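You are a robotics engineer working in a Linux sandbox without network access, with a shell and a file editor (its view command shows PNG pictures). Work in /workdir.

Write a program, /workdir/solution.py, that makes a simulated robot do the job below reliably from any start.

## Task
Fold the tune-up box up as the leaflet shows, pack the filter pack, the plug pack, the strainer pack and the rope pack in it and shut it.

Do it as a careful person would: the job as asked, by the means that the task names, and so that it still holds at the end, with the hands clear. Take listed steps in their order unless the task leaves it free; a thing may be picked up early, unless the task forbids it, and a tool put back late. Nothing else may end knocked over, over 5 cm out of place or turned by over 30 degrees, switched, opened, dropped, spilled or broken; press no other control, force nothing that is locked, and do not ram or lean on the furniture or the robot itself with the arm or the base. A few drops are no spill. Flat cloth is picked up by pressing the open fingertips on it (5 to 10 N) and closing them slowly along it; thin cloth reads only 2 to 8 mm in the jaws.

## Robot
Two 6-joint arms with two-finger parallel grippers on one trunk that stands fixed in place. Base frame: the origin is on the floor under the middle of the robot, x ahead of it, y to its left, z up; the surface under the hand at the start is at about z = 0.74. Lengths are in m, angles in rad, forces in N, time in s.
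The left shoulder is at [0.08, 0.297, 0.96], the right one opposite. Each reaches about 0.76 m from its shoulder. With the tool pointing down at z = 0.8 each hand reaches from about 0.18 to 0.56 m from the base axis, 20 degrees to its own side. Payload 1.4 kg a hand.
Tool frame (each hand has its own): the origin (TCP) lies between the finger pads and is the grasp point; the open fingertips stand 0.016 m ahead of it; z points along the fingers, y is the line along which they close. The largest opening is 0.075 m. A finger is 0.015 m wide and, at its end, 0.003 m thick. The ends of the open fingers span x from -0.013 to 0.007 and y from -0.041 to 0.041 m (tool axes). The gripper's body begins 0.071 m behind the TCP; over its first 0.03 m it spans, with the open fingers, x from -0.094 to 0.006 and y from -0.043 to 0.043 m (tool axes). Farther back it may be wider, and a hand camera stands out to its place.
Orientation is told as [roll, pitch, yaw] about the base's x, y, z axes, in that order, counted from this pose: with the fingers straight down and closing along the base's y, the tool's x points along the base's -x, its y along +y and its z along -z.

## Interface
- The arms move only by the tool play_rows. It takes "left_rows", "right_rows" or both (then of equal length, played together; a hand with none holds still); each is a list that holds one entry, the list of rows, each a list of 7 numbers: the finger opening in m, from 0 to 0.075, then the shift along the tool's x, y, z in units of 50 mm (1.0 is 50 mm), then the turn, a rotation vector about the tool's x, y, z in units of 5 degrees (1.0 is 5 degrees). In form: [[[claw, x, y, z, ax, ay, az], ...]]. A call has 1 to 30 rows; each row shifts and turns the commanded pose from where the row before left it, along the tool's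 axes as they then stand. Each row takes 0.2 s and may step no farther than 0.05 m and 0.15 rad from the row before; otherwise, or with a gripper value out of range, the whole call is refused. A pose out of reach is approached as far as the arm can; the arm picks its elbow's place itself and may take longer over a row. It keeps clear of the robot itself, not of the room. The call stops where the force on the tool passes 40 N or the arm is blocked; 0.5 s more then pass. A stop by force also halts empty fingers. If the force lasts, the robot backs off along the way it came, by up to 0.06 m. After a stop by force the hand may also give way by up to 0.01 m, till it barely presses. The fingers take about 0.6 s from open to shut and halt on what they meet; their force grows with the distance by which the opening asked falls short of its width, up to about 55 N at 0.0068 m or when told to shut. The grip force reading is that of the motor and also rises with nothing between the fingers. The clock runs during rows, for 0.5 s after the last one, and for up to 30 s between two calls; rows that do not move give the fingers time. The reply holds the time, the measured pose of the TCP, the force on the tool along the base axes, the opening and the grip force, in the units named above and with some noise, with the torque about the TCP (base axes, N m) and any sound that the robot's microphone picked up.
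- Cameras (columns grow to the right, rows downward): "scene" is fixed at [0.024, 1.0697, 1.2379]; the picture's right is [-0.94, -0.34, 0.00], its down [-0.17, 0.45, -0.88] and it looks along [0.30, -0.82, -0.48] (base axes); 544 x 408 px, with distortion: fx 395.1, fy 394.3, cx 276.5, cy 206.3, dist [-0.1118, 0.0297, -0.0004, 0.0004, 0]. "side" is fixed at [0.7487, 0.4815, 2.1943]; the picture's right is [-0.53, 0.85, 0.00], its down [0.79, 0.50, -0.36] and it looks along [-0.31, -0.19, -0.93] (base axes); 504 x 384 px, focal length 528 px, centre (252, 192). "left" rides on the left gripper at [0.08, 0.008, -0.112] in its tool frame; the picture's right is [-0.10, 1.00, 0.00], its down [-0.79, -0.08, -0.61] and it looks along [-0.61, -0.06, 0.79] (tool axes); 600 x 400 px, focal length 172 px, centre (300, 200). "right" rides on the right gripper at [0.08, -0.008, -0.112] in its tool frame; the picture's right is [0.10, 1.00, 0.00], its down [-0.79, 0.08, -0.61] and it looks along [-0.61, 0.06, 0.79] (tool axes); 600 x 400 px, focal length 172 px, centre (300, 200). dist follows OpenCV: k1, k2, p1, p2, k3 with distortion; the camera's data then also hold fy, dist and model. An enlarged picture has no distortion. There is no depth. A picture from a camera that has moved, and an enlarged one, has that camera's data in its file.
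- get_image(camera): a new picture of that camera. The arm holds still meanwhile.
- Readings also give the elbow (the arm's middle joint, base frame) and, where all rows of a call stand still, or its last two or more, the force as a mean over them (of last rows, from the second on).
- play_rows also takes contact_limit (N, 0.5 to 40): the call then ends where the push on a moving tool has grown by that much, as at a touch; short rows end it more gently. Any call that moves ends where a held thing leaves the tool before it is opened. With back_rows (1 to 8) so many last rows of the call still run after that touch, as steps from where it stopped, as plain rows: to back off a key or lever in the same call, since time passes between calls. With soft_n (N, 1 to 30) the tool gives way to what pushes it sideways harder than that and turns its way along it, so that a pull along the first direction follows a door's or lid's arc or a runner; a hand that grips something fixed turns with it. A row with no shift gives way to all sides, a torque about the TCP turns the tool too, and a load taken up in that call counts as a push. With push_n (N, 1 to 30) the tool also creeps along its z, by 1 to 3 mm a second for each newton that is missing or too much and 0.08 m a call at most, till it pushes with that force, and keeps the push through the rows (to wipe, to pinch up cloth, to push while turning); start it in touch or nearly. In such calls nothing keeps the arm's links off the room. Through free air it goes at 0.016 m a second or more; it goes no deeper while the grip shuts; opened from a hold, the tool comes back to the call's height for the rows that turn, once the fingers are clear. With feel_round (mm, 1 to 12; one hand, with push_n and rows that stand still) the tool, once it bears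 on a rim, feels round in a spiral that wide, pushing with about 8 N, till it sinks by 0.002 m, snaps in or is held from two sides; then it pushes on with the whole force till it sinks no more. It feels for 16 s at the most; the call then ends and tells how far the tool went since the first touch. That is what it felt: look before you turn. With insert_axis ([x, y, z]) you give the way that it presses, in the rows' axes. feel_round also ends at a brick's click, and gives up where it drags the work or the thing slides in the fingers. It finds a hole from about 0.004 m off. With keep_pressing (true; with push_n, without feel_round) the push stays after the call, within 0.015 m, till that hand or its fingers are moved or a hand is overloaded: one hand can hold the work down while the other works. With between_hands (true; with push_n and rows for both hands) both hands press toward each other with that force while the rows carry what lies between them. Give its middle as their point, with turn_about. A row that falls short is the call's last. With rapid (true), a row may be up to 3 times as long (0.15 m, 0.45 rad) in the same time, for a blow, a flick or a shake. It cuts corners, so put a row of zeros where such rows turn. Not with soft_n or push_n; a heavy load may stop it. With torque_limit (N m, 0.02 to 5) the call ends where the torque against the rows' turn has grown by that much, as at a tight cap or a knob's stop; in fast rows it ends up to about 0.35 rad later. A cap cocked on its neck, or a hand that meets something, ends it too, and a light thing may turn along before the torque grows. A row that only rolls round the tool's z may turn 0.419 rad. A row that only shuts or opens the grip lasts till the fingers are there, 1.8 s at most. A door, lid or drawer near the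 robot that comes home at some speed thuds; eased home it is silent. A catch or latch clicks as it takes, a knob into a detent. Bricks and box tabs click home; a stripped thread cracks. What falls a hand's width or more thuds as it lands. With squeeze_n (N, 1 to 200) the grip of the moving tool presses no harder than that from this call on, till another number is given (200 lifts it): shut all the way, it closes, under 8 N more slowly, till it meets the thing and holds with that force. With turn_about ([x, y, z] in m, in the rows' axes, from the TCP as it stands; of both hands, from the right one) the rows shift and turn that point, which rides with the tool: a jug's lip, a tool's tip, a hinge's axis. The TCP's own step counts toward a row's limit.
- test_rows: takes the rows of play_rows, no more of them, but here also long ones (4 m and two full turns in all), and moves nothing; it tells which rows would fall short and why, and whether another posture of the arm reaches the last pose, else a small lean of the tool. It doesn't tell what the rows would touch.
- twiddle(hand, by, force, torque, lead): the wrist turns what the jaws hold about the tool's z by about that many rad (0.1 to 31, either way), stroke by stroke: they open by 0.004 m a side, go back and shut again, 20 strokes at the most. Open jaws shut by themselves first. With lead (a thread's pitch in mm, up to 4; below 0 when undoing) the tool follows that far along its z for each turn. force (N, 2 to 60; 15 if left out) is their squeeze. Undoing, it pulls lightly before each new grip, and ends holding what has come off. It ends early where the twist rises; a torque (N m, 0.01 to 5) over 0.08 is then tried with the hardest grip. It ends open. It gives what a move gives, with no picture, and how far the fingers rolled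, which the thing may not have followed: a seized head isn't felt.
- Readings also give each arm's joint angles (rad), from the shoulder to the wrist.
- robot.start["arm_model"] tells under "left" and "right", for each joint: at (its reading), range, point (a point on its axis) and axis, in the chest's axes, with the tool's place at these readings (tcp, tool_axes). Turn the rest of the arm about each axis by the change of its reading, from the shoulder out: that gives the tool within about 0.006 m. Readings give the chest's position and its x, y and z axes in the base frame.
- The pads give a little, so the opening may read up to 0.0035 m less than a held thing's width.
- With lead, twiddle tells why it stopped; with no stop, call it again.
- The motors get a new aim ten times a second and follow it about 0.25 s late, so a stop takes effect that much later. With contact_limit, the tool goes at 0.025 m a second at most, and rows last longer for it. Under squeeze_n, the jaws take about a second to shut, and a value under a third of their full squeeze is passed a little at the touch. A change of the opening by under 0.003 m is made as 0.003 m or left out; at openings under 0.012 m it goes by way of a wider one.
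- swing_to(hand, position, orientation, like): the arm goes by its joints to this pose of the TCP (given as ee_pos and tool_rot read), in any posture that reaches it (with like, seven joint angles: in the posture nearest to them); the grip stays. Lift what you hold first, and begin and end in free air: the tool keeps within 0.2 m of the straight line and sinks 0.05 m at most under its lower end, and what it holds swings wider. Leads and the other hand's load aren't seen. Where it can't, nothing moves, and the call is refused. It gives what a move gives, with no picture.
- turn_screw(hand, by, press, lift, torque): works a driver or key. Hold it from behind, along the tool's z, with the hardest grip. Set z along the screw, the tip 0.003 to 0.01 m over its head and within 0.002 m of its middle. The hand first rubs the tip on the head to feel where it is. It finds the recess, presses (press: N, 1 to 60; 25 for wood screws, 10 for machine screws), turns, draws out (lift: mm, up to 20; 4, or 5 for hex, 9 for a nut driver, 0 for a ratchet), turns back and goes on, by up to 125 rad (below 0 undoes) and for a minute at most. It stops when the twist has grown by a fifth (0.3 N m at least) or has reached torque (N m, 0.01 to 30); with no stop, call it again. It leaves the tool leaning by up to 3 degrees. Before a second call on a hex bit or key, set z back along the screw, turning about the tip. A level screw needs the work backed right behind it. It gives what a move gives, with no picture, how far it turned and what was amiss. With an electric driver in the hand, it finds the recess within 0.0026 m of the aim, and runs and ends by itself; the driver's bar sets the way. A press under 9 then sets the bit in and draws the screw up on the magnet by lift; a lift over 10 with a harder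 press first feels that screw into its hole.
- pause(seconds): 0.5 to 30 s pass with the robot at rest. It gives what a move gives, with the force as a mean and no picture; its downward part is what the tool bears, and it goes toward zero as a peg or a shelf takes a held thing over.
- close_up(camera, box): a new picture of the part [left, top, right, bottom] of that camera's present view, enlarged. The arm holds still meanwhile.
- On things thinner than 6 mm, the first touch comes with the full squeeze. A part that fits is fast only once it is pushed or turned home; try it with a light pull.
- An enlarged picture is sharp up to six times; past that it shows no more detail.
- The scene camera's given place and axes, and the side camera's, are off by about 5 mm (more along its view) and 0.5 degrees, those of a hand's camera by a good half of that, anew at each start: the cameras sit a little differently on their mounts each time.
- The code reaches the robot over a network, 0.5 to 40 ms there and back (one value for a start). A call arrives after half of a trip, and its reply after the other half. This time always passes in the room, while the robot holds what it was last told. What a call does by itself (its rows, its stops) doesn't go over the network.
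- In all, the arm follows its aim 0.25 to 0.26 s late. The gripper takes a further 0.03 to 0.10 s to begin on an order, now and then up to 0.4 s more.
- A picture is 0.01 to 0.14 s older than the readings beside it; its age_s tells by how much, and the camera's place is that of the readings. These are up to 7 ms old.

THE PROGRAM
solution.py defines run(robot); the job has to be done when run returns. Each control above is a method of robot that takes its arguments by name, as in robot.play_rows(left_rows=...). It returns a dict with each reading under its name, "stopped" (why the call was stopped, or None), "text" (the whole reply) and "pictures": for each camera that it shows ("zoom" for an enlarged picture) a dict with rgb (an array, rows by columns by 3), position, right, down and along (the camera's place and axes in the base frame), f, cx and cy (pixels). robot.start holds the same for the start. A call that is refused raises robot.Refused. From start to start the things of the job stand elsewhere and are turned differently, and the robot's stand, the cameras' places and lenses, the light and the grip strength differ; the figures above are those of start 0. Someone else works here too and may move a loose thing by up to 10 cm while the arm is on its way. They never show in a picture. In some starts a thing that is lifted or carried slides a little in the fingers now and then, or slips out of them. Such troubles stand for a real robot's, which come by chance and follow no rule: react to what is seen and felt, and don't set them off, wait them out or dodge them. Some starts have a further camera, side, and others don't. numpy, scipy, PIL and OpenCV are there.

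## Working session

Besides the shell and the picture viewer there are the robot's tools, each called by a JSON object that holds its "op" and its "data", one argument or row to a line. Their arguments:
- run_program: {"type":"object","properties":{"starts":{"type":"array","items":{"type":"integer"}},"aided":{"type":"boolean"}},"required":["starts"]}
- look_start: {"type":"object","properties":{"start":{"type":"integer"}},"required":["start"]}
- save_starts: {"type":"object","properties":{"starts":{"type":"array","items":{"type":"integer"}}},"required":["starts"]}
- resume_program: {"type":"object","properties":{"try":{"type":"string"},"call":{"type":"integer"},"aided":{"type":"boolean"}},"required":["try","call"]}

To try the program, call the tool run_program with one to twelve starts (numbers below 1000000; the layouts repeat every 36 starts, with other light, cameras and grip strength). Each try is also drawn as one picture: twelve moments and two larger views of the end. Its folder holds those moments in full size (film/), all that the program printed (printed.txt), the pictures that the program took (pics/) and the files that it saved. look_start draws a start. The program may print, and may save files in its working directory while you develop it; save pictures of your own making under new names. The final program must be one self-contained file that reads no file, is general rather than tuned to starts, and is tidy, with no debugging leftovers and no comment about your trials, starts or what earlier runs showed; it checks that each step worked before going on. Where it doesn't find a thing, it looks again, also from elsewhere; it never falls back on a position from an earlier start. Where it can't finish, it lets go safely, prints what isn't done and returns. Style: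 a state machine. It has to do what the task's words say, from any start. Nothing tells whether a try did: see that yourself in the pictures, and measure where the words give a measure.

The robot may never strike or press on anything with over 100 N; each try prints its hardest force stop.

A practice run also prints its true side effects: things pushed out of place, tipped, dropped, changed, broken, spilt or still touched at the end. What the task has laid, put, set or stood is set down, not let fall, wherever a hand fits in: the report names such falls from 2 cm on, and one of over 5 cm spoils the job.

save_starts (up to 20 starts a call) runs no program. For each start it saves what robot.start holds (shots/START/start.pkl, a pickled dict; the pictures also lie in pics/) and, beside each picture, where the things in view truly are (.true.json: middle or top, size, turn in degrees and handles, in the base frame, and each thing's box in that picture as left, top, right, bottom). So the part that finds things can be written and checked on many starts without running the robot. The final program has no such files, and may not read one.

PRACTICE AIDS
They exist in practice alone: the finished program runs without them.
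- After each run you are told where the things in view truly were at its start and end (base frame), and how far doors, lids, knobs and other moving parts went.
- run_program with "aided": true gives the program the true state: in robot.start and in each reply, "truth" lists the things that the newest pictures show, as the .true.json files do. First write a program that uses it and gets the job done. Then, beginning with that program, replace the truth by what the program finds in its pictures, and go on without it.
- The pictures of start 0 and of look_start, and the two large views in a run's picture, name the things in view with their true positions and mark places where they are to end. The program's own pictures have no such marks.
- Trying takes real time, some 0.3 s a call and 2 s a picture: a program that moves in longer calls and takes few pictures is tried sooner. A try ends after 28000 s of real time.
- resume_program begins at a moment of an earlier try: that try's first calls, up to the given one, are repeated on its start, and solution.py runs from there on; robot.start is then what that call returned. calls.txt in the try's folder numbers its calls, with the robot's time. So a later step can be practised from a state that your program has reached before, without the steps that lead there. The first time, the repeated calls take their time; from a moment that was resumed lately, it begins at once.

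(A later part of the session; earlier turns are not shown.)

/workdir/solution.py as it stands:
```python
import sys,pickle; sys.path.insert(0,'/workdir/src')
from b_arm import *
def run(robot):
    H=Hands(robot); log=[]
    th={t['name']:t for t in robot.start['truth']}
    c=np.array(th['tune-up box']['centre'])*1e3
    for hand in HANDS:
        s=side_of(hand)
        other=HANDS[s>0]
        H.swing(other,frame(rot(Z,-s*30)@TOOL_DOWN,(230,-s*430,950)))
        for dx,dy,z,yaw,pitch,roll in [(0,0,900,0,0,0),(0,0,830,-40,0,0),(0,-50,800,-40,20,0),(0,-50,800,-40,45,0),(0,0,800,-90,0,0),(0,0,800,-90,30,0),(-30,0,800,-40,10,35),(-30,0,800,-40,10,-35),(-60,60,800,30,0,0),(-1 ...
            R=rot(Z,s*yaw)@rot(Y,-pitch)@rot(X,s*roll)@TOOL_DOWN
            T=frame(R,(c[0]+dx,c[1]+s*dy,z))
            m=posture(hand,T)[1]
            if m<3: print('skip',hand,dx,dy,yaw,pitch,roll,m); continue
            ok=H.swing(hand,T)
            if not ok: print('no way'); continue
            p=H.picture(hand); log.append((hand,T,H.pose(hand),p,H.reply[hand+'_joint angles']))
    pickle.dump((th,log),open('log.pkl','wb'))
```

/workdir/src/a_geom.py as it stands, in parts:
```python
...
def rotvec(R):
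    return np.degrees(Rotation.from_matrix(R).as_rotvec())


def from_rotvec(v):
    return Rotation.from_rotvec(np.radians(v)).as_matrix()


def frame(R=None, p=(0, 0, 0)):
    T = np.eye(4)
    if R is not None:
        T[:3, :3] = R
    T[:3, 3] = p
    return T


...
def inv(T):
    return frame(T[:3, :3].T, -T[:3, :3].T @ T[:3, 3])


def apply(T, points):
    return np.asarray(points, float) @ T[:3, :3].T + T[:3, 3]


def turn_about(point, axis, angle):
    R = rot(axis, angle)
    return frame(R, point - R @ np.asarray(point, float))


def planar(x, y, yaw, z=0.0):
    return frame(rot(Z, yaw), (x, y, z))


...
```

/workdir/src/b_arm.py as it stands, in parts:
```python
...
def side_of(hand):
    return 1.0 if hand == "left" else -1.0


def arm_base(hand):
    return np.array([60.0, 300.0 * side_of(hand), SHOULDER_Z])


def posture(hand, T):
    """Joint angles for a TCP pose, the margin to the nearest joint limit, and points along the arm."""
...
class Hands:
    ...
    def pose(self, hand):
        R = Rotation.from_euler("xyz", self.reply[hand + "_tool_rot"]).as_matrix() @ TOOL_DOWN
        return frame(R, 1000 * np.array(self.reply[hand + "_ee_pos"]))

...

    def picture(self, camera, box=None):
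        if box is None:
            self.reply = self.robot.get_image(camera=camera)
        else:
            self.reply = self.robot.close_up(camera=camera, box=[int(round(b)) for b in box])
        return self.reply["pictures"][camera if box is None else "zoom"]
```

```bash
cd /workdir; python3 - <<'E'
s=open('src/b_arm.py').read()
s=s[:s.index('    def picture(')]+'''    def picture(self, camera, box=None):
        if box is None:
            self.seen = self.robot.get_image(camera=camera)
        else:
            self.seen = self.robot.close_up(camera=camera, box=[int(round(b)) for b in box])
        return self.seen["pictures"][camera if box is None else "zoom"]
'''
open('src/b_arm.py','w').write(s)
E
sed -i "s/    pickle.dump((th,log)/    print(H.seen.keys())\n    pickle.dump((th,log)/" solution.py
cat > src/c_box.py <<'E'
from b_arm import *


# ---------------------------------------------------------------- the box

CARD = 3.0
TABLE_Z = 740.0


def mirrored(outline):
    return [(-u, v) for u, v in outline[::-1]]


def symmetric(half):
    return half + mirrored(half)


def build_panels():
    """Panel name -> (parent, point on its crease, crease axis, outline), in the flat blank.

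    The origin lies on the table under the middle of the floor; the lid is toward +v.
    """
    ear = [(100, 83.5), (148, 83.5), (148, 124), (138, 143.2), (100, 143.2)]
    wing = [(92.5, 146.3), (100, 148), (110, 154.3), (120, 164), (129, 179), (137.2, 195.3), (137.2, 278.7),
            (92.5, 295.6)]
    panels = {
        "floor": (None, (0, 0), X, symmetric([(96.5, -86.6), (96.5, 86.6)])),
        "front": ("floor", (0, -86.6), -X, symmetric([(98, -140), (98, -86.6)])),
        "ridge": ("front", (0, -139.7), -X, symmetric([(94.3, -146.4), (94.5, -140)])),
        "inner": ("ridge", (0, -146.4), -X, symmetric([(36, -198), (38, -201), (68, -201), (70, -198),
                                                       (91, -198), (94.3, -146.4)])),
        "back": ("floor", (0, 86.6), X, symmetric([(96.5, 86.6), (96.5, 140)])),
        "lid": ("back", (0, 139.7), X, symmetric([(92.5, 140), (92.5, 302.7)])),
        "flap": ("lid", (0, 302.3), X, symmetric([(87, 302.7), (76, 347.5)])),
    }
    for name, s in (("near", -1), ("far", 1)):
        def place(outline, s=s):
            return outline if s > 0 else mirrored(outline)
        panels[name + " side"] = ("floor", (s * 96.5, 0), -s * Y,
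                                  place([(96.5, -83.5), (149.7, -83.5), (149.7, 83.5), (96.5, 83.5)]))
        panels[name + " front ear"] = (name + " side", (0, -83.2), -X, place([(u, -v) for u, v in ear[::-1]]))
        panels[name + " back ear"] = (name + " side", (0, 83.2), X, place(ear))
        panels[name + " wing"] = ("lid", (s * 92.5, 0), -s * Y, place(wing))
    return {name: (parent, np.array([*point, CARD / 2]), axis, np.array(outline, float))
            for name, (parent, point, axis, outline) in panels.items()}


PANELS = build_panels()
CREASES = [name for name in PANELS if name != "floor"]


def panel_frames(angles):
    """Where each panel of the flat blank goes under the given crease angles."""
    frames = {"floor": np.eye(4)}
    for name in CREASES:
        parent, point, axis, _ = PANELS[name]
        frames[name] = frames[parent] @ turn_about(point, axis, angles.get(name, 0.0))
    return frames


class View:
    """A picture with its camera; the pose's columns are right, down and along."""

    def __init__(self, picture):
        self.rgb = np.asarray(picture["rgb"])
        R = Rotation.from_matrix(np.column_stack([picture[k] for k in ("right", "down", "along")])).as_matrix()
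        self.pose = frame(R, 1000 * np.asarray(picture["position"], float))
        self.f = np.array([picture["f"], picture.get("fy", picture["f"])], float)
        self.centre = np.array([picture["cx"], picture["cy"]], float) - 0.5
        self.size = self.rgb.shape[1::-1]
        if picture.get("dist") is not None:
            K = np.array([[self.f[0], 0, self.centre[0]], [0, self.f[1], self.centre[1]], [0, 0, 1]])
            self.rgb = cv2.undistort(self.rgb, K, np.asarray(picture["dist"], float))

    def project(self, points, pose=None):
        c = apply(inv(self.pose if pose is None else pose), points)
        return self.centre + self.f * c[..., :2] / np.maximum(c[..., 2:], 1.0)

    def rays(self, pixels):
        xy = (np.asarray(pixels, float) - self.centre) / self.f
        return np.concatenate([xy, np.ones_like(xy[..., :1])], -1) @ self.pose[:3, :3].T

    def on_level(self, pixels, z):
        d = self.rays(pixels)
        return self.pose[:3, 3] + d * ((z - self.pose[2, 3]) / d[..., 2:])

    def holds(self, pixels, border=0.0):
        return np.all((pixels >= border) & (pixels <= np.array(self.size) - 1 - border), axis=-1)
E
```

```text
(no output)
```

{"op": "run_program", "data": {
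  "starts": [3,39],
  "aided": true
}}

```text
start 3: the program ran to its end; ended at 28 s after 44 calls; force stops 0; side effects: none; picture: runs/008_start3/film.png
truly, at the start (base frame, m): tune-up box middle [0.398, 0.047, 0.741], turned 8.0 degrees; filter pack middle [0.348, -0.268, 0.753], turned -137.0 degrees; tune-up box inside top [0.398, 0.049, 0.743], turned 8.0 degrees; plug pack middle [0.463, -0.219, 0.752], turned 44.0 degrees; strainer pack middle [0.611, 0.101, 0.754], turned 136.0 degrees; rope pack middle [0.67, -0.192, 0.752], turned -39.0 degrees; tune-up box left side middle [0.276, 0.03, 0.741], turned to 0.0 degrees (shut 90.0, open 0.0); tune-up box left back ear middle [0.26, 0.141, 0.741], turned to 0.0 degrees (shut 90.0, open 0.0); tune-up box inner wall middle [0.422, -0.124, 0.741], turned to -0.0 degrees (shut 90.0, open 0.0); tune-up box back wall middle [0.382, 0.159, 0.741], turned to -0.0 degrees (shut 90.0, open 0.0); tune-up box wall top middle [0.418, -0.095, 0.741], turned to -0.0 degrees (shut 90.0, open 0.0); tune-up box left front ear middle [0.292, -0.082, 0.741], turned to -0.0 degrees (shut 90.0, open 0.0); tune-up box front wall middle [0.414, -0.065, 0.741], turned to -0.0 degrees (shut 90.0, open 0.0); tune-up box left lid wing middle [0.254, 0.254, 0.741], turned to 0.0 degrees (shut 90.0, open 0.0); tune-up box lid middle [0.366, 0.266, 0.741], turned to 0.0 degrees (shut 90.0, open 0.0); tune-up box right side middle [0.52, 0.065, 0.741], turned to 0.0 degrees (shut 90.0, open 0.0)
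truly, at the end (base frame, m): tune-up box middle [0.398, 0.047, 0.741], turned 8.0 degrees; filter pack middle [0.348, -0.268, 0.753], turned -137.0 degrees; tune-up box inside top [0.398, 0.049, 0.743], turned 8.0 degrees; plug pack middle [0.463, -0.219, 0.752], turned 44.0 degrees; strainer pack middle [0.611, 0.101, 0.754], turned 136.0 degrees; rope pack middle [0.67, -0.192, 0.752], turned -39.0 degrees; tune-up box left front ear middle [0.292, -0.082, 0.741], turned to -0.0 degrees (shut 90.0, open 0.0); tune-up box left side middle [0.276, 0.03, 0.741], turned to 0.0 degrees (shut 90.0, open 0.0); tune-up box front wall middle [0.414, -0.065, 0.741], turned to -0.0 degrees (shut 90.0, open 0.0); tune-up box wall top middle [0.418, -0.095, 0.741], turned to -0.0 degrees (shut 90.0, open 0.0); tune-up box inner wall middle [0.422, -0.124, 0.741], turned to -0.0 degrees (shut 90.0, open 0.0); tune-up box left back ear middle [0.26, 0.141, 0.741], turned to 0.0 degrees (shut 90.0, open 0.0); tune-up box lid flap middle [0.352, 0.369, 0.741], turned to 0.0 degrees (shut 90.0, open 0.0); tune-up box back wall middle [0.382, 0.159, 0.741], turned to -0.0 degrees (shut 90.0, open 0.0); tune-up box right front ear middle [0.535, -0.047, 0.741], turned to -0.0 degrees (shut 90.0, open 0.0); tune-up box right side middle [0.52, 0.065, 0.741], turned to 0.0 degrees (shut 90.0, open 0.0)
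truly, parts that move: tune-up box left side turns from 90 (shut) to 0 (open) degrees: 0 at the start, 0 to 0 on the way, 0 at the end; tune-up box left back ear turns from 90 (shut) to 0 (open) degrees: 0 at the start, 0 to 0 on the way, 0 at the end; tune-up box inner wall turns from 90 (shut) to 0 (open) degrees: -0 at the start, -0 to -0 on the way, -0 at the end; tune-up box back wall turns from 90 (shut) to 0 (open) degrees: -0 at the start, -0 to -0 on the way, -0 at the end; tune-up box wall top turns from 90 (shut) to 0 (open) degrees: -0 at the start, -0 to -0 on the way, -0 at the end; tune-up box left front ear turns from 90 (shut) to 0 (open) degrees: -0 at the start, -0 to -0 on the way, -0 at the end; tune-up box front wall turns from 90 (shut) to 0 (open) degrees: -0 at the start, -0 to -0 on the way, -0 at the end; tune-up box left lid wing turns from 90 (shut) to 0 (open) degrees: 0 at the start, 0 to 0 on the way, 0 at the end
skip right 0 0 0 0 0 -11.583969281845725
skip right 0 0 -40 0 0 -3.7986946987348347
skip right 0 0 0 0 0 -11.583969281845725
dict_keys(['stopped', 'text', 'taken', 'truth', 'pictures'])

start 39: the program ran to its end; ended at 29 s after 44 calls; force stops 0; side effects: none; picture: runs/008_start39/film.png
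truly, at the start (base frame, m): tune-up box middle [0.398, 0.047, 0.741], turned 8.0 degrees; filter pack middle [0.348, -0.268, 0.753], turned -137.0 degrees; tune-up box inside top [0.398, 0.049, 0.743], turned 8.0 degrees; plug pack middle [0.463, -0.219, 0.752], turned 44.0 degrees; strainer pack middle [0.611, 0.101, 0.754], turned 136.0 degrees; rope pack middle [0.67, -0.192, 0.752], turned -39.0 degrees; tune-up box left side middle [0.276, 0.03, 0.741], turned to 0.0 degrees (shut 90.0, open 0.0); tune-up box left back ear middle [0.26, 0.141, 0.741], turned to 0.0 degrees (shut 90.0, open 0.0); tune-up box back wall middle [0.382, 0.159, 0.741], turned to -0.0 degrees (shut 90.0, open 0.0); tune-up box left front ear middle [0.292, -0.082, 0.741], turned to -0.0 degrees (shut 90.0, open 0.0); tune-up box front wall middle [0.414, -0.065, 0.741], turned to -0.0 degrees (shut 90.0, open 0.0); tune-up box left lid wing middle [0.254, 0.254, 0.741], turned to 0.0 degrees (shut 90.0, open 0.0); tune-up box lid middle [0.366, 0.266, 0.741], turned to 0.0 degrees (shut 90.0, open 0.0); tune-up box inner wall middle [0.422, -0.124, 0.741], turned to -0.0 degrees (shut 90.0, open 0.0); tune-up box right side middle [0.52, 0.065, 0.741], turned to 0.0 degrees (shut 90.0, open 0.0); tune-up box wall top middle [0.418, -0.095, 0.741], turned to -0.0 degrees (shut 90.0, open 0.0)
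truly, at the end (base frame, m): tune-up box middle [0.398, 0.047, 0.741], turned 8.0 degrees; filter pack middle [0.348, -0.268, 0.753], turned -137.0 degrees; tune-up box inside top [0.398, 0.049, 0.743], turned 8.0 degrees; plug pack middle [0.463, -0.219, 0.752], turned 44.0 degrees; strainer pack middle [0.611, 0.101, 0.754], turned 136.0 degrees; rope pack middle [0.67, -0.192, 0.752], turned -39.0 degrees; tune-up box left front ear middle [0.292, -0.082, 0.741], turned to -0.0 degrees (shut 90.0, open 0.0); tune-up box left side middle [0.276, 0.03, 0.741], turned to 0.0 degrees (shut 90.0, open 0.0); tune-up box front wall middle [0.414, -0.065, 0.741], turned to -0.0 degrees (shut 90.0, open 0.0); tune-up box wall top middle [0.418, -0.095, 0.741], turned to -0.0 degrees (shut 90.0, open 0.0); tune-up box inner wall middle [0.422, -0.124, 0.741], turned to -0.0 degrees (shut 90.0, open 0.0); tune-up box left back ear middle [0.26, 0.141, 0.741], turned to 0.0 degrees (shut 90.0, open 0.0); tune-up box lid flap middle [0.352, 0.369, 0.741], turned to 0.0 degrees (shut 90.0, open 0.0); tune-up box back wall middle [0.382, 0.159, 0.741], turned to -0.0 degrees (shut 90.0, open 0.0); tune-up box right front ear middle [0.535, -0.047, 0.741], turned to -0.0 degrees (shut 90.0, open 0.0); tune-up box right side middle [0.52, 0.065, 0.741], turned to 0.0 degrees (shut 90.0, open 0.0)
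truly, parts that move: tune-up box left side turns from 90 (shut) to 0 (open) degrees: 0 at the start, 0 to 0 on the way, 0 at the end; tune-up box left back ear turns from 90 (shut) to 0 (open) degrees: 0 at the start, 0 to 0 on the way, 0 at the end; tune-up box back wall turns from 90 (shut) to 0 (open) degrees: -0 at the start, -0 to -0 on the way, -0 at the end; tune-up box left front ear turns from 90 (shut) to 0 (open) degrees: -0 at the start, -0 to -0 on the way, -0 at the end; tune-up box front wall turns from 90 (shut) to 0 (open) degrees: -0 at the start, -0 to -0 on the way, -0 at the end; tune-up box left lid wing turns from 90 (shut) to 0 (open) degrees: 0 at the start, 0 to 0 on the way, 0 at the end; tune-up box lid turns from 90 (shut) to 0 (open) degrees: 0 at the start, 0 to 0 on the way, 0 at the end; tune-up box inner wall turns from 90 (shut) to 0 (open) degrees: -0 at the start, -0 to -0 on the way, -0 at the end
skip right 0 0 0 0 0 -11.583969281845725
skip right 0 0 -40 0 0 -3.7986946987348347
skip right 0 0 0 0 0 -11.583969281845725
dict_keys(['stopped', 'text', 'taken', 'truth', 'pictures'])
```

```bash
cd /workdir; cat > dev/util.py <<'E'
import sys,pickle,json,glob; sys.path.insert(0,'/workdir/src')
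from c_box import *
def draw(view,B,angles={},pose=None,im=None,col=(0,255,0),k=1):
    if im is None: im=cv2.resize(view.rgb[:,:,::-1],None,fx=k,fy=k,interpolation=cv2.INTER_CUBIC)
    F=panel_frames(angles)
    for n,(pa,pt,ax,o) in PANELS.items():
        P=apply(B@F[n],np.c_[o,np.full(len(o),CARD)])
        for a,b in zip(P,np.roll(P,-1,0)):
            S=np.linspace(a,b,8); c=apply(inv(view.pose if pose is None else pose),S); S=S[c[:,2]>20]
            if len(S)>1: cv2.polylines(im,[np.round(((view.project(S,pose)+.5)*k-.5)*16).astype(np.int32)],False,col,1,cv2.LINE_AA,4)
    return im
def sheet(ims,path,cols=3,size=None):
    size=size or ims[0].shape[1::-1]
    ims=[cv2.resize(i,size,interpolation=cv2.INTER_AREA if i.shape[1]>size[0] else cv2.INTER_CUBIC) for i in ims]
    while len(ims)%cols: ims.append(ims[0]*0)
    cv2.imwrite(path,np.vstack([np.hstack(ims[i:i+cols]) for i in range(0,len(ims),cols)]))
def true_box(th):
    b=th['tune-up box']; return planar(b['centre'][0]*1e3,b['centre'][1]*1e3,b['yaw'],TABLE_Z)
E
cat > dev/t1.py <<'E'
from util import *
th,log=pickle.load(open('runs/008_start3/log.pkl','rb'))
B=true_box(th)
sheet([draw(View(l[3]),B) for l in log[:18:2]],'view/m1.png',3)
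E
python3 dev/t1.py
```

```text
(no output)
```

View /workdir/view/m1.png

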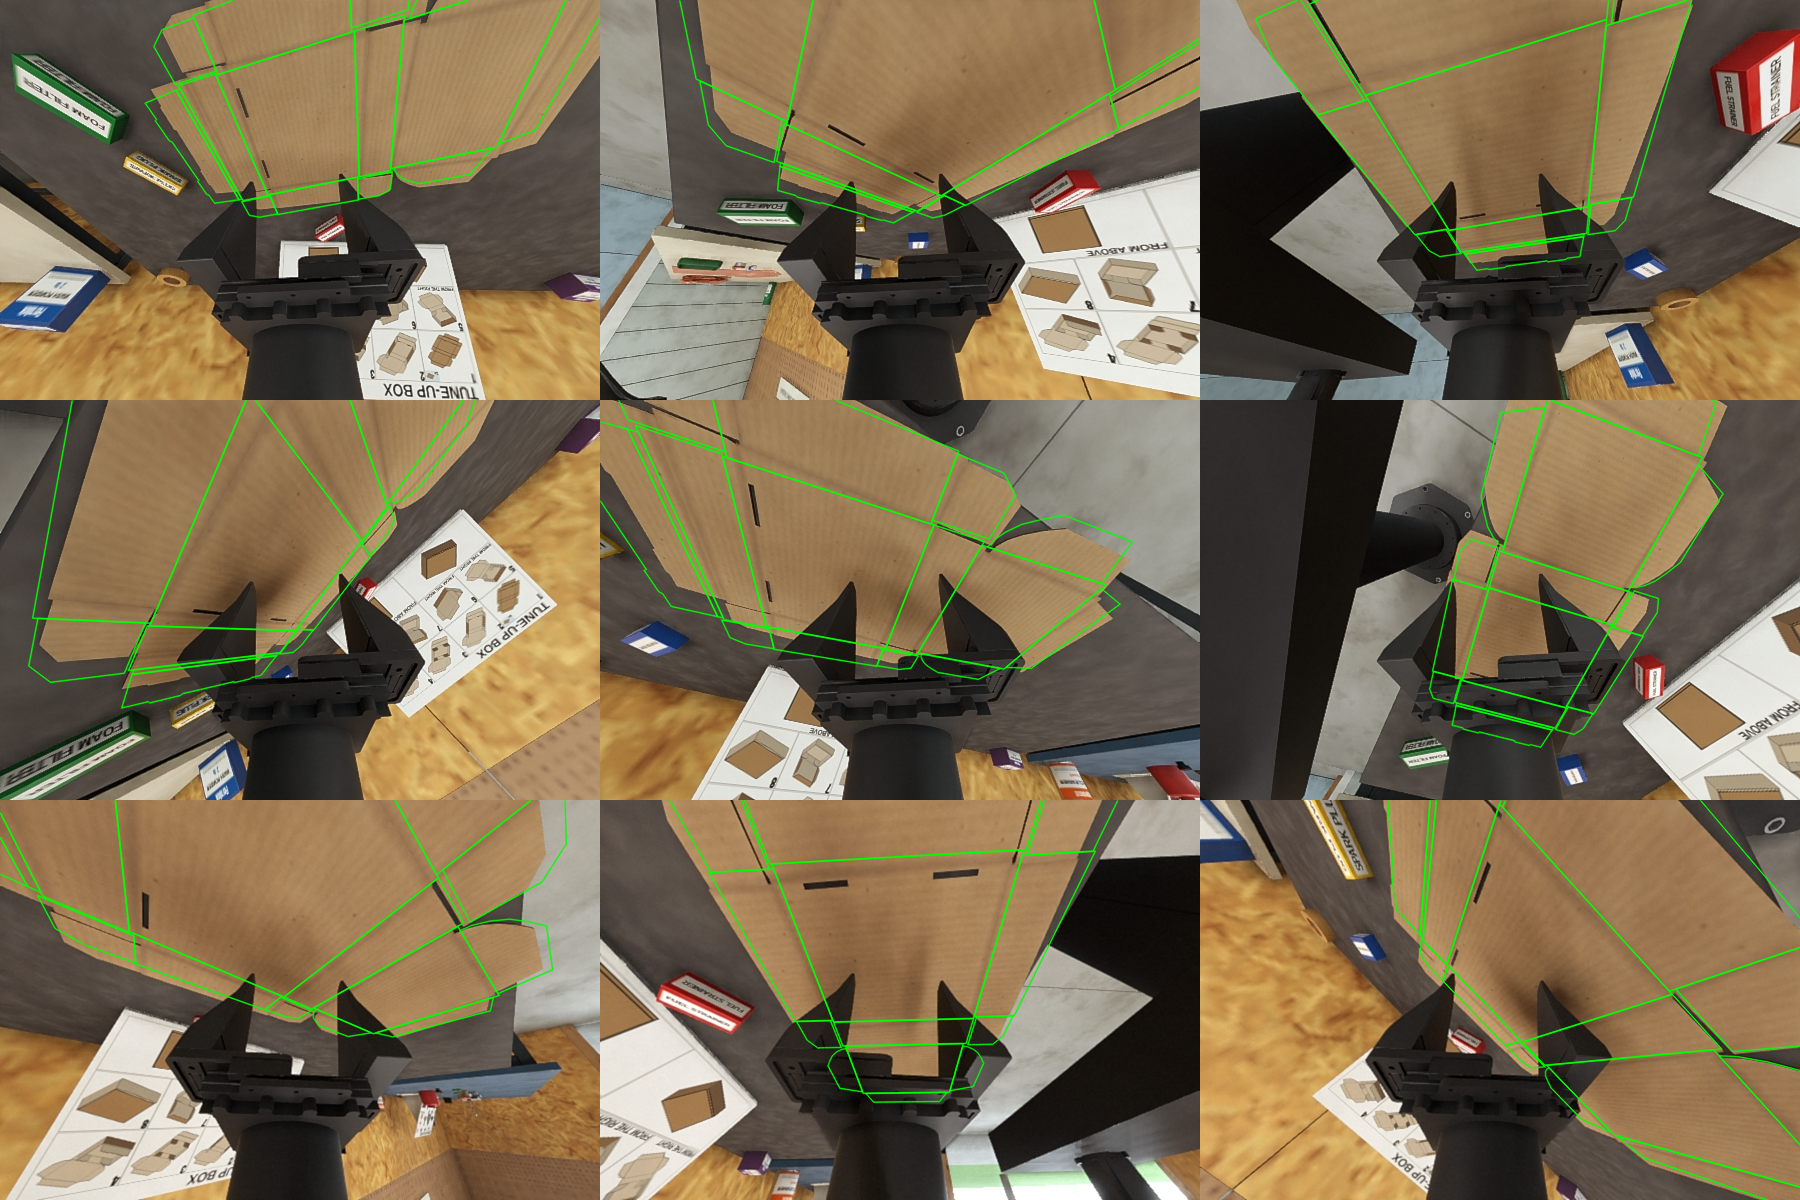

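```bash
cd /workdir; cat > dev/fit0.py <<'E'
from util import *
def samples(step=6.0):
    out=[]
    for n,(pa,pt,ax,o) in PANELS.items():
        area=np.sum(o[:,0]*np.roll(o[:,1],-1)-o[:,1]*np.roll(o[:,0],-1))
        for a,b in zip(o,np.roll(o,-1,0)):
            L=np.linalg.norm(b-a)
            if L<5: continue
            k=max(1,int(L/step)); t=(b-a)/L; nn=np.array([t[1],-t[0]])*np.sign(area)
            for s in (np.arange(k)+.5)/k: out.append((n,[*(a+s*(b-a)),0],[*t,0],[*nn,0]))
    return out
S=samples(); SP=np.array([s[1] for s in S]); ST=np.array([s[2] for s in S]); SN=np.array([s[3] for s in S])
def inside_any(p):
    return any(cv2.pointPolygonTest(o.astype('f'),(float(p[0]),float(p[1])),False)>=0 for _,_,_,o in PANELS.values())
keep=np.array([not inside_any(p+5*n) for p,n in zip(SP,SN)]); SP,ST,SN=SP[keep],ST[keep],SN[keep]
def cardness(rgb):
    c=cv2.GaussianBlur(rgb.astype('f'),(0,0),0.7)+2; r,g,b=c[...,0],c[...,1],c[...,2]
    a1=np.log(r/b); a2=np.log(r/g)-0.42*a1
    return np.clip((a1-0.25)/0.2,0,1)*np.clip((1.05-a1)/0.15,0,1)*np.clip((0.16-abs(a2))/0.06,0,1)*np.clip((r-35)/25,0,1)
def fit(view,B,pose):
    card=cardness(view.rgb); img=view.rgb.astype('f'); lum=img[...,0]-img[...,2]
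    for reach in (24,16,10,6,4,3):
        cam=apply(inv(B),pose[:3,3]); facing=((cam-SP)*SN).sum(1)>0
        P=apply(B,SP+np.where(facing,0,CARD)[:,None]*Z); 
        px=view.project(P,pose); t=view.project(P+ST@B[:3,:3].T,pose)-px; n=np.c_[t[:,1],-t[:,0]]; n/=np.linalg.norm(n,axis=1)[:,None]+1e-9
        n*=np.sign(((view.project(P+SN@B[:3,:3].T,pose)-px)*n).sum(1))[:,None]
        ok=view.holds(px,4)&(apply(inv(pose),P)[:,2]>30)
        P,px,n=P[ok],px[ok],n[ok]
        s=np.arange(-reach-4,reach+4.01,.5); g=(px[:,None]+s[None,:,None]*n[:,None]).astype('f')
        pc=cv2.remap(card,g[...,0],g[...,1],cv2.INTER_LINEAR,borderMode=cv2.BORDER_REPLICATE); pl=cv2.remap(lum,g[...,0],g[...,1],cv2.INTER_LINEAR,borderMode=cv2.BORDER_REPLICATE)
        pr=cv2.remap(img[...,0],g[...,0],g[...,1],cv2.INTER_LINEAR,borderMode=cv2.BORDER_REPLICATE)
        k=np.r_[np.ones(6),0,-np.ones(6)]/6; sc=ndimage.correlate1d(pc,k,axis=1,mode='nearest')
        gr=-ndimage.gaussian_filter1d(pl,1.5,axis=1,order=1)
        sc=np.where(sc>0.5,gr,0)*np.exp(-0.5*(s/reach)**2); sc[:,:8]=0; sc[:,-8:]=0
        i=sc.argmax(1); r=np.arange(len(i)); good=(sc[r,i]>1)&(pr[r,np.minimum(i+7,len(s)-1)]>48)
        i=np.clip(i,1,len(s)-2); a,b,c=gr[r,i-1],gr[r,i],gr[r,i+1]; off=s[i]+.5*np.clip(.5*(a-c)/(a-2*b+c-1e-9),-1,1)
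        P,n,q=P[good],n[good],(px+off[:,None]*n)[good]
        for it in range(6):
            def res(d): return ((view.project(P,pose@frame(from_rotvec(d[3:]),d[:3]))-q)*n).sum(1)
            r0=res(np.zeros(6)); J=np.stack([(res(np.eye(6)[j]*.01)-r0)/.01 for j in range(6)],1)
            w=1/(1+(r0/max(reach/5,.5))**2)
            d=-np.linalg.solve(J.T@(J*w[:,None])+np.diag([.003]*3+[.03]*3),J.T@(w*r0)); pose=pose@frame(from_rotvec(d[3:]),d[:3])
    cov=np.linalg.inv(J.T@(J*w[:,None]))*.3**2
    return pose,len(P),np.median(abs(r0)),np.sqrt(np.diag(cov))
if __name__=='__main__':
  np.set_printoptions(precision=1,suppress=True,linewidth=200)
  for run in sys.argv[1:]:
    th,log=pickle.load(open(f'runs/{run}/log.pkl','rb')); B=true_box(th); ims=[]; out=[]
    for hand,T,M,p,q in log:
        v=View(p); pose,n,e,sd=fit(v,B,v.pose)
        Tt=pose@inv(v.pose)@M; D=inv(M)@Tt
        print(hand[0],np.delete(np.degrees(q),2).round(),'tcp err base',Tt[:3,3]-M[:3,3],'tool',D[:3,3],'rot tool',rotvec(D[:3,:3]),n,round(e,2),sd[:3].max().round(1))
        ims.append(draw(v,B,pose=pose)); out.append((hand,M,Tt,sd,n))
    pickle.dump(out,open(f'runs/{run}/cal.pkl','wb'))
    sheet(ims[:18:2],'view/m1.png',3,(450,300))
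E
python3 dev/fit0.py 008_start3 008_start39
```

```text
l [34. 45. 61. 75. 90. 34.] tcp err base [-6.  -3.4  2.7] tool [ 6.  -3.4 -2.7] rot tool [ 2.  -2.9 -3.3] 156 0.07 0.3
l [37. 49. 68. 62. 90. -3.] tcp err base [-4.1 -1.9  2.1] tool [ 1.9 -4.1 -2.1] rot tool [-0.2 -3.5 -3.3] 130 0.06 0.5
l [42. 41. 91. 28. 91.  2.] tcp err base [-6.3 -1.2  6. ] tool [ 1.7 -5.  -7. ] rot tool [ 0.4 -3.3 -3. ] 105 0.07 0.6
l [ 42.  29. 123. -18.  91.   2.] tcp err base [-8.   2.3 10.2] tool [ -1.8  -3.5 -12.5] rot tool [ 0.3 -3.2 -3.1] 111 0.06 0.8
l [ 41.  48.  78.  54.  90. -49.] tcp err base [-4.3 -2.8  2.8] tool [-2.8 -4.3 -2.8] rot tool [-3.  -2.4 -3.4] 78 0.09 0.6
l [ 32.  34. 104.  25.  65. -54.] tcp err base [-2.2  2.5  6.4] tool [-1.  -2.2 -6.8] rot tool [-2.7 -1.9 -2. ] 108 0.06 0.6
l [ 52.  45.  89.  44. 126.  15.] tcp err base [-9.2 -4.1  0.4] tool [ 4.3 -6.8 -6.2] rot tool [ 0.8 -2.8 -5.2] 138 0.08 0.3
l [ 27.  46.  88.  46.  54. -16.] tcp err base [-1.7  4.1  1.4] tool [ 3.7  0.5 -2.8] rot tool [-1.  -2.8 -1.5] 99 0.05 0.5
l [ 28.  31. 109.  41.  90.  58.] tcp err base [-2.9 -1.2  4.1] tool [ 3.2  0.4 -4. ] rot tool [ 3.  -1.7 -3.5] 149 0.08 0.2
l [ 53.  31. 108.  41.  90. -67.] tcp err base [-5.  -4.6  3.2] tool [-6.5 -2.1 -3.2] rot tool [-3.4 -1.4 -3.5] 78 0.08 0.6
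l [ 40.  35.  96.  68.  97. -19.] tcp err base [-3.  -3.5 -2.7] tool [-2.4 -4.3  2. ] rot tool [-1.1 -4.  -4.1] 85 0.1 0.9
l [34. 45. 61. 75. 90. 34.] tcp err base [-4.  -1.4  1.9] tool [ 4.  -1.4 -1.9] rot tool [ 1.9 -2.8 -3.5] 151 0.06 0.4
r [50. 56. 64. 41. 93.  9.] tcp err base [-2.3 -7.4 -0.5] tool [ 6.3 -4.2 -1.8] rot tool [-1.2  1.8  0.9] 138 0.13 0.3
r [ 51.  40. 103.  -8.  98.   8.] tcp err base [ -1.  -10.9  -5.7] tool [ 9.5 -7.7 -1.5] rot tool [-0.9  1.9  0.6] 146 0.06 0.5
r [ 49.  68.  40.  72.  90. -41.] tcp err base [-36.2  25.   -7.2] tool [-24.8  36.4   6.9] rot tool [ 7.8 -0.7  0.9] 68 0.23 2.0
r [ 42.  44.  87.  28.  69. -44.] tcp err base [  1.3 -14.8  -0.7] tool [13.2 -1.4 -6.7] rot tool [-1.9  0.2  1.7] 131 0.09 0.7
r [ 59.  67.  48.  69. 126.  23.] tcp err base [-1.1 -5.  -3.8] tool [ 4.6 -0.9  4.3] rot tool [-1.2  2.1  0.5] 127 0.08 0.2
r [37. 55. 71. 46. 55. -4.] tcp err base [  3.  -10.3   4. ] tool [ 3.6 -5.4 -9.5] rot tool [-1.2  0.6  1.9] 127 0.1 0.3
r [40. 40. 92. 47. 90. 70.] tcp err base [ 1.3 -3.7  2.9] tool [-2.9 -2.6 -2.9] rot tool [0.4 1.9 1.6] 98 0.09 0.5
r [ 61.  46.  82.  52.  90. -59.] tcp err base [  1.8 -11.    0.5] tool [10.5  3.9 -0.5] rot tool [-1.9 -0.4  1.3] 119 0.15 0.3
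r [ 49.  50.  70.  80.  93. -10.] tcp err base [ 0.9 -3.1  3.2] tool [ 3.2 -2.3 -2.3] rot tool [-2.   0.6  1.6] 140 0.11 0.4
l [34. 45. 61. 75. 90. 34.] tcp err base [-2.4 -8.7  1.2] tool [ 2.4 -8.7 -1.3] rot tool [ 2.4 -3.  -2.9] 154 0.06 0.5
l [37. 50. 68. 63. 90. -3.] tcp err base [-5.2 -7.1  0.9] tool [-0.5 -8.8 -0.8] rot tool [ 0.2 -3.8 -3. ] 127 0.08 0.5
l [42. 41. 92. 27. 91.  2.] tcp err base [-6.5 -5.6  5.3] tool [-0.5 -8.5 -5.4] rot tool [ 0.7 -3.4 -2.7] 103 0.07 0.6
l [ 42.  29. 123. -18.  92.   2.] tcp err base [-9.  -2.9 10.2] tool [ -3.6  -8.  -10.8] rot tool [ 0.8 -3.3 -2.7] 111 0.06 0.7
l [ 41.  48.  78.  54.  90. -48.] tcp err base [-8.5 -5.1  0.8] tool [-5.  -8.5 -0.9] rot tool [-2.6 -2.5 -3.1] 80 0.08 0.7
l [ 32.  34. 104.  25.  65. -54.] tcp err base [-6.3  0.1  6.1] tool [-2.9 -6.3 -5.4] rot tool [-2.4 -2.  -1.6] 106 0.06 0.6
l [ 52.  46.  89.  45. 126.  15.] tcp err base [-8.6 -8.8 -3.2] tool [  1.5 -11.8  -4.6] rot tool [ 1.1 -3.  -4.9] 136 0.09 0.3
l [ 27.  47.  87.  46.  54. -16.] tcp err base [-3.6 -0.7  4. ] tool [ 1.6 -4.9 -1.9] rot tool [-0.7 -3.1 -1. ] 102 0.06 0.5
l [ 28.  31. 109.  41.  90.  58.] tcp err base [ 2.3 -5.9  2.9] tool [ 1.  -6.3 -2.9] rot tool [ 3.5 -1.9 -3.1] 148 0.09 0.2
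l [ 53.  31. 108.  41.  90. -67.] tcp err base [-9.1 -3.7  1.4] tool [-7.7 -6.  -1.4] rot tool [-3.  -1.4 -3.1] 84 0.09 0.5
l [ 40.  35.  96.  68.  97. -19.] tcp err base [-6.6 -7.2 -5. ] tool [-4.4 -9.3  3.7] rot tool [-1.  -4.2 -3.7] 80 0.07 0.9
l [34. 45. 61. 75. 90. 34.] tcp err base [-1.6 -7.7  1.4] tool [ 1.6 -7.7 -1.4] rot tool [ 2.4 -3.1 -3. ] 151 0.07 0.5
r [50. 56. 64. 41. 93.  9.] tcp err base [-2.7 -7.5 -3. ] tool [ 7.4 -4.   0.4] rot tool [-1.1  1.6  0.4] 137 0.15 0.3
r [ 51.  40. 103.  -8.  98.   8.] tcp err base [ -1.4 -10.   -7. ] tool [10.2 -6.8 -0.4] rot tool [-0.8  1.7  0.1] 142 0.09 0.5
r [ 49.  68.  39.  72.  90. -41.] tcp err base [-35.3  23.8  -8.4] tool [-23.7  35.4   8.2] rot tool [ 7.5 -0.8  0.4] 68 0.21 2.0
r [ 42.  44.  87.  28.  69. -44.] tcp err base [  1.9 -15.9  -2.7] tool [15.1 -2.  -5.5] rot tool [-2.   0.1  1.3] 140 0.13 0.7
r [ 59.  67.  48.  69. 126.  23.] tcp err base [-0.4 -6.  -5.3] tool [ 5.  -0.9  6.2] rot tool [-1.2  1.8  0.1] 134 0.09 0.2
r [37. 55. 71. 46. 55. -4.] tcp err base [  2.2 -10.6   2.2] tool [ 4.7 -6.1 -8. ] rot tool [-1.3  0.5  1.5] 126 0.12 0.3
r [40. 40. 92. 48. 90. 70.] tcp err base [ 1.6 -3.9  1. ] tool [-3.3 -2.6 -1. ] rot tool [0.4 1.6 1.2] 107 0.09 0.5
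r [ 61.  46.  81.  52.  90. -59.] tcp err base [  1.  -11.4  -1.7] tool [10.4  4.8  1.7] rot tool [-2.  -0.5  0.9] 116 0.13 0.3
r [ 49.  50.  70.  80.  94. -10.] tcp err base [ 0.1 -3.8  1. ] tool [ 3.4 -2.   0.2] rot tool [-2.   0.5  1.2] 136 0.11 0.4
```

View /workdir/view/m1.png

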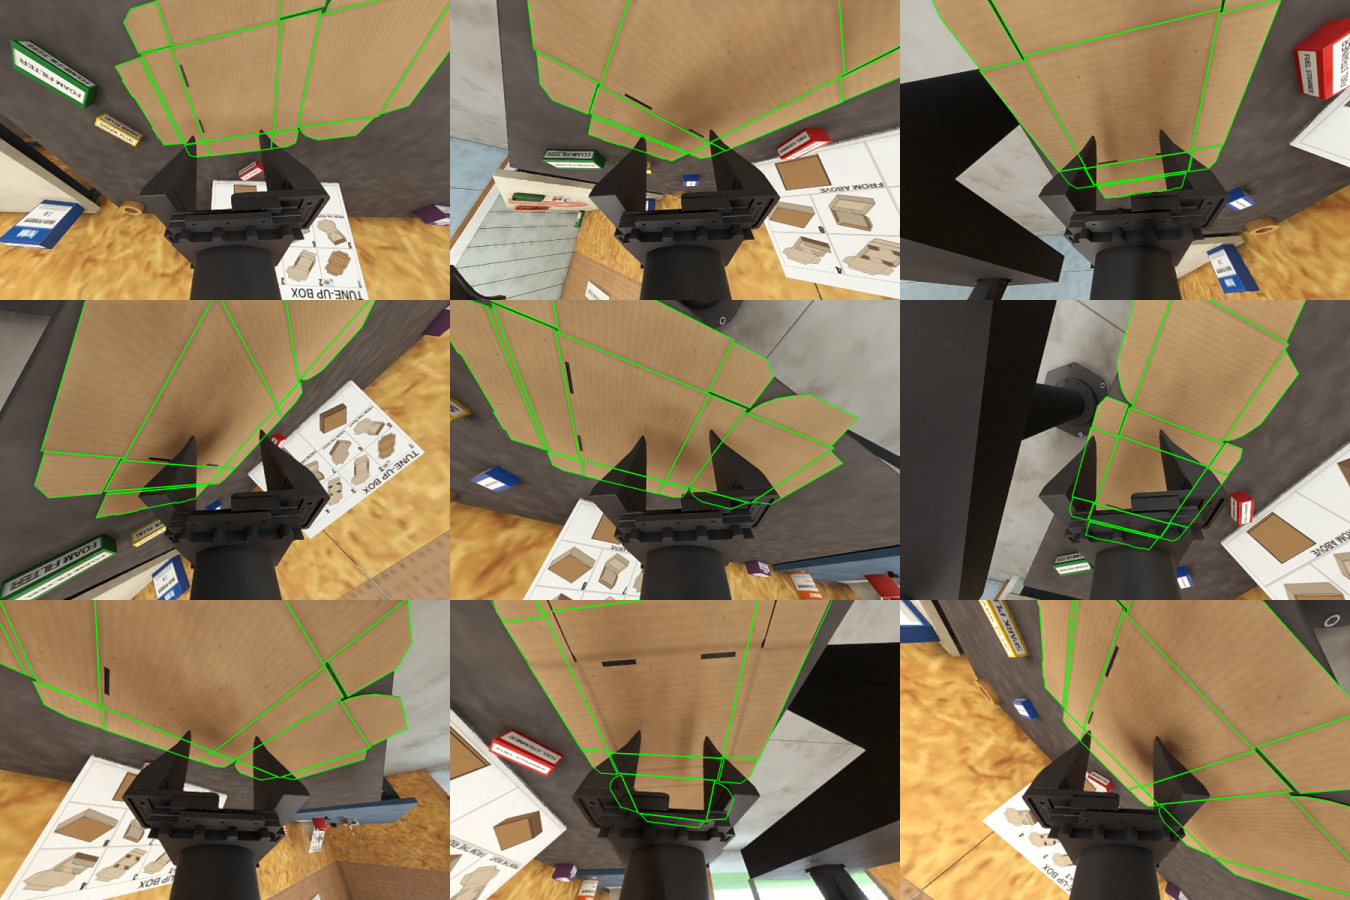

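```bash
cd /workdir; cat > dev/calfit.py <<'E'
from util import *
from scipy.optimize import least_squares
np.set_printoptions(precision=1,suppress=True,linewidth=200)
def fk(hand,q,full=False):
    s=side_of(hand); T=frame(rot(Z,-s*q[0]),arm_base(hand)); ax=[(T[:3,3],-s*Z)]
    T=T@frame(rot(Y,q[1]),(20,0,0)); ax.append((T[:3,3],T[:3,1]))
    T=T@frame(rot(Y,q[2]-90),(0,0,264)); ax.append((T[:3,3],T[:3,1]))
    T=T@frame(rot(Y,q[3]-90),(245,0,60)); ax.append((T[:3,3],T[:3,1]))
    T=T@frame(rot(X,s*(q[4]-90)),(0,0,-74)); ax.append((T[:3,3],s*T[:3,0]))
    T=T@frame(rot(Z,s*q[5])); ax.append((T[:3,3],s*T[:3,2]))
    T=T@frame(TOOL_DOWN,(-44,0,-166.3))
    return (T,ax) if full else T
def grav(hand,q):
    T,ax=fk(hand,q,True); ms=[((ax[1][0]+ax[2][0])/2,1.2,1),((ax[2][0]+ax[3][0])/2,1.0,2),(ax[4][0],.45,3),(apply(T,(-44,0,-110)),.9,5)]
    return np.array([sum(np.cross(c-p,-Z*m*9.81e-3)@a for c,m,l in ms if l>=j) for j,(p,a) in enumerate(ax)])
if __name__=='__main__':
 for run in sys.argv[1:]:
  out=pickle.load(open(f'runs/{run}/cal.pkl','rb'))
  for hand in HANDS:
    D=[(posture(h,M)[0],Tt) for h,M,Tt,sd,n in out if h==hand and sd[:3].max()<1.2]
    for use_g in (0,1):
      def res(x):
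        r=[]
        for q,Tt in D:
            E=inv(fk(hand,q+x[:6]+use_g*grav(hand,q)*x[12:18])@frame(from_rotvec(x[9:12]),x[6:9]))@Tt
            r+=list(E[:3,3])+list(3*rotvec(E[:3,:3]))
        return np.r_[r,x[:6]/3,x[6:9]/4,x[9:12]/.5,x[12:]/1]
      s=least_squares(res,np.zeros(18)); r=s.fun[:6*len(D)].reshape(-1,6)
      print(run,hand,'dq',s.x[:6],'mount',s.x[6:12],'sag',s.x[12:].round(2).tolist(),'rms',np.sqrt((r**2).mean(0))/[1,1,1,3,3,3])
E
python3 dev/calfit.py 008_start3 008_start39
```

```text
008_start3 left dq [ 0.6 -2.4  4.3 -5.  -0.3  3.8] mount [ 1.8  4.4 -4.9 -0.4 -0.3 -0.2] sag [0.0, 0.0, 0.0, 0.0, 0.0, 0.0] rms [2.7 2.2 1.  0.3 0.3 0.2]
008_start3 left dq [ 0.6 -2.5  0.9 -5.  -0.3  3.8] mount [ 0.8  4.  -3.5 -0.3 -0.4 -0.2] sag [0.0, -0.04, 0.94, -0.33, 2.67, 0.0] rms [1.8 1.5 1.  0.4 0.3 0.2]
008_start3 right dq [-1.4  0.9 -0.1  0.5 -1.3  0. ] mount [ 1.7  2.7 -7.4 -0.4  0.2 -0. ] sag [0.0, 0.0, 0.0, 0.0, 0.0, 0.0] rms [0.9 1.2 0.7 0.3 0.3 0.2]
008_start3 right dq [-1.4  1.1  0.5  0.7 -1.3 -0. ] mount [ 2.   2.8 -6.  -0.4  0.1 -0. ] sag [0.0, -0.02, -0.21, 0.65, 0.65, 0.0] rms [0.6 1.2 0.5 0.3 0.2 0.2]
008_start39 left dq [ 0.5 -2.3  4.2 -5.  -0.3  3.4] mount [ 0.7 -1.4 -3.5 -0.1 -0.4 -0.1] sag [0.0, 0.0, 0.0, 0.0, 0.0, 0.0] rms [2.5 2.1 1.  0.3 0.4 0.2]
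008_start39 left dq [ 0.5 -2.4  1.  -5.  -0.3  3.4] mount [-0.2 -1.8 -2.   0.  -0.4 -0.1] sag [-0.0, -0.04, 0.86, -0.19, 2.39, 0.0] rms [1.7 1.4 1.1 0.3 0.4 0.2]
008_start39 right dq [-1.4  1.  -0.   0.3 -1.2 -0.4] mount [ 1.9  3.5 -6.4 -0.5 -0.  -0.1] sag [0.0, 0.0, 0.0, 0.0, 0.0, 0.0] rms [0.9 1.4 0.8 0.3 0.3 0.2]
008_start39 right dq [-1.4  1.2  0.4  0.5 -1.2 -0.4] mount [ 2.1  3.6 -5.3 -0.5 -0.1 -0.1] sag [-0.0, -0.02, -0.15, 0.51, 0.51, 0.0] rms [0.8 1.4 0.7 0.3 0.2 0.2]
```

```bash
cd /workdir; cat > dev/calfit2.py <<'E'
from calfit import *
for run in sys.argv[1:]:
  out=pickle.load(open(f'runs/{run}/cal.pkl','rb'))
  for hand in HANDS:
    D=[];prev=None
    for h,M,Tt,sd,n in out:
        if h!=hand: continue
        q=posture(h,M)[0]; dq=np.zeros(6) if prev is None else np.sign(q-prev); prev=q
        if sd[:3].max()<1.2: D.append((q,Tt,dq,grav(h,q)))
    for name,pr in (('loose',dict(q=10,g=1e-4,b=1e-4,s=1e-4,m=.5)),('mountrot',dict(q=10,g=1e-4,b=1e-4,s=1e-4,m=5)),('back',dict(q=10,g=1e-4,b=.3,s=1e-4,m=.5)),('grav',dict(q=10,g=2,b=.3,s=1e-4,m=.5)),('scale',dict(q=10,g=1e-4,b=.3,s=.03,m=.5))):
      def res(x):
        r=[]
        for q,Tt,dq,g in D:
            E=inv(fk(hand,q+x[:6]+g*x[12:18]+dq*x[18:24]+(q-[40,45,90,45,90,0])*x[24:30])@frame(from_rotvec(x[9:12]),x[6:9]))@Tt
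            r+=list(E[:3,3])+list(3*rotvec(E[:3,:3]))
        return np.r_[r,x[:6]/pr['q'],x[6:9]/5,x[9:12]/pr['m'],x[12:18]/pr['g'],x[18:24]/pr['b'],x[24:]/pr['s']]
      s=least_squares(res,np.zeros(30)); r=s.fun[:6*len(D)].reshape(-1,6)
      print(hand,name,'dq',s.x[:6],'mount',s.x[6:12],'rms',np.sqrt((r**2).mean(0))/[1,1,1,3,3,3],{k:s.x[i:i+6].round(2).tolist() for k,i in (('g',12),('b',18),('s',24)) if pr[k]>1e-3})
E
python3 dev/calfit2.py 008_start3
```

```text
left loose dq [ 0.6 -2.5  4.4 -5.  -0.3  3.9] mount [ 1.8  4.5 -4.9 -0.4 -0.3 -0. ] rms [2.7 2.2 1.  0.3 0.3 0.2] {}
left mountrot dq [ 0.6 -2.4  4.4 -5.  -0.3  1.5] mount [ 1.9  2.6 -5.  -0.5 -0.3 -2.4] rms [2.7 2.2 1.  0.3 0.3 0.2] {}
left back dq [ 0.7 -2.5  4.3 -4.8 -0.2  3.9] mount [ 1.6  4.7 -4.5 -0.4 -0.4 -0. ] rms [2.5 1.9 1.  0.4 0.3 0.2] {'b': [0.05, 0.12, -0.05, -0.07, -0.21, 0.0]}
left grav dq [ 0.6 -1.8 -0.  -5.  -0.2  3.9] mount [ 0.6  4.4 -3.2 -0.4 -0.4 -0. ] rms [1.6 1.2 1.  0.4 0.3 0.2] {'g': [0.0, -0.13, 1.18, -0.05, 2.98, -0.0], 'b': [0.09, 0.1, -0.12, -0.05, 0.0, -0.02]}
left scale dq [ 0.7 -3.1  4.5 -4.8 -0.2  3.8] mount [ 2.9  4.  -2.  -0.4 -0.2 -0. ] rms [1.2 1.1 1.  0.3 0.2 0.3] {'b': [-0.12, 0.05, -0.0, -0.04, -0.08, 0.07], 's': [0.05, -0.01, -0.02, -0.01, -0.01, -0.01]}
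right loose dq [-1.4  0.9 -0.2  0.5 -1.3  0. ] mount [ 1.7  2.7 -7.5 -0.4  0.2 -0. ] rms [0.8 1.2 0.7 0.3 0.3 0.2] {}
right mountrot dq [-1.4  0.9 -0.1  0.4 -1.3  1.1] mount [ 1.8  1.9 -7.5 -0.5  0.2 -1.1] rms [0.8 1.2 0.7 0.3 0.3 0.2] {}
right back dq [-1.5  0.8 -0.3  0.7 -1.3 -0.1] mount [ 1.7  3.1 -6.2 -0.4  0.2 -0. ] rms [0.8 1.3 0.5 0.3 0.2 0.1] {'b': [0.06, 0.03, 0.12, -0.08, 0.01, 0.11]}
right grav dq [-1.5  0.8  0.5  0.9 -1.3 -0. ] mount [ 2.   3.2 -5.2 -0.4  0.1 -0. ] rms [0.6 1.2 0.5 0.3 0.2 0.2] {'g': [-0.0, -0.0, -0.22, 0.69, 1.12, 0.0], 'b': [0.06, 0.05, 0.12, 0.04, 0.1, 0.1]}
right scale dq [-1.5  0.7 -0.5  1.1 -1.4 -0. ] mount [ 2.4  2.9 -4.5 -0.4  0.1 -0. ] rms [0.7 1.1 0.4 0.3 0.2 0.2] {'b': [0.02, 0.08, 0.09, 0.0, 0.12, 0.1], 's': [0.01, 0.0, 0.0, -0.01, -0.01, -0.0]}
```

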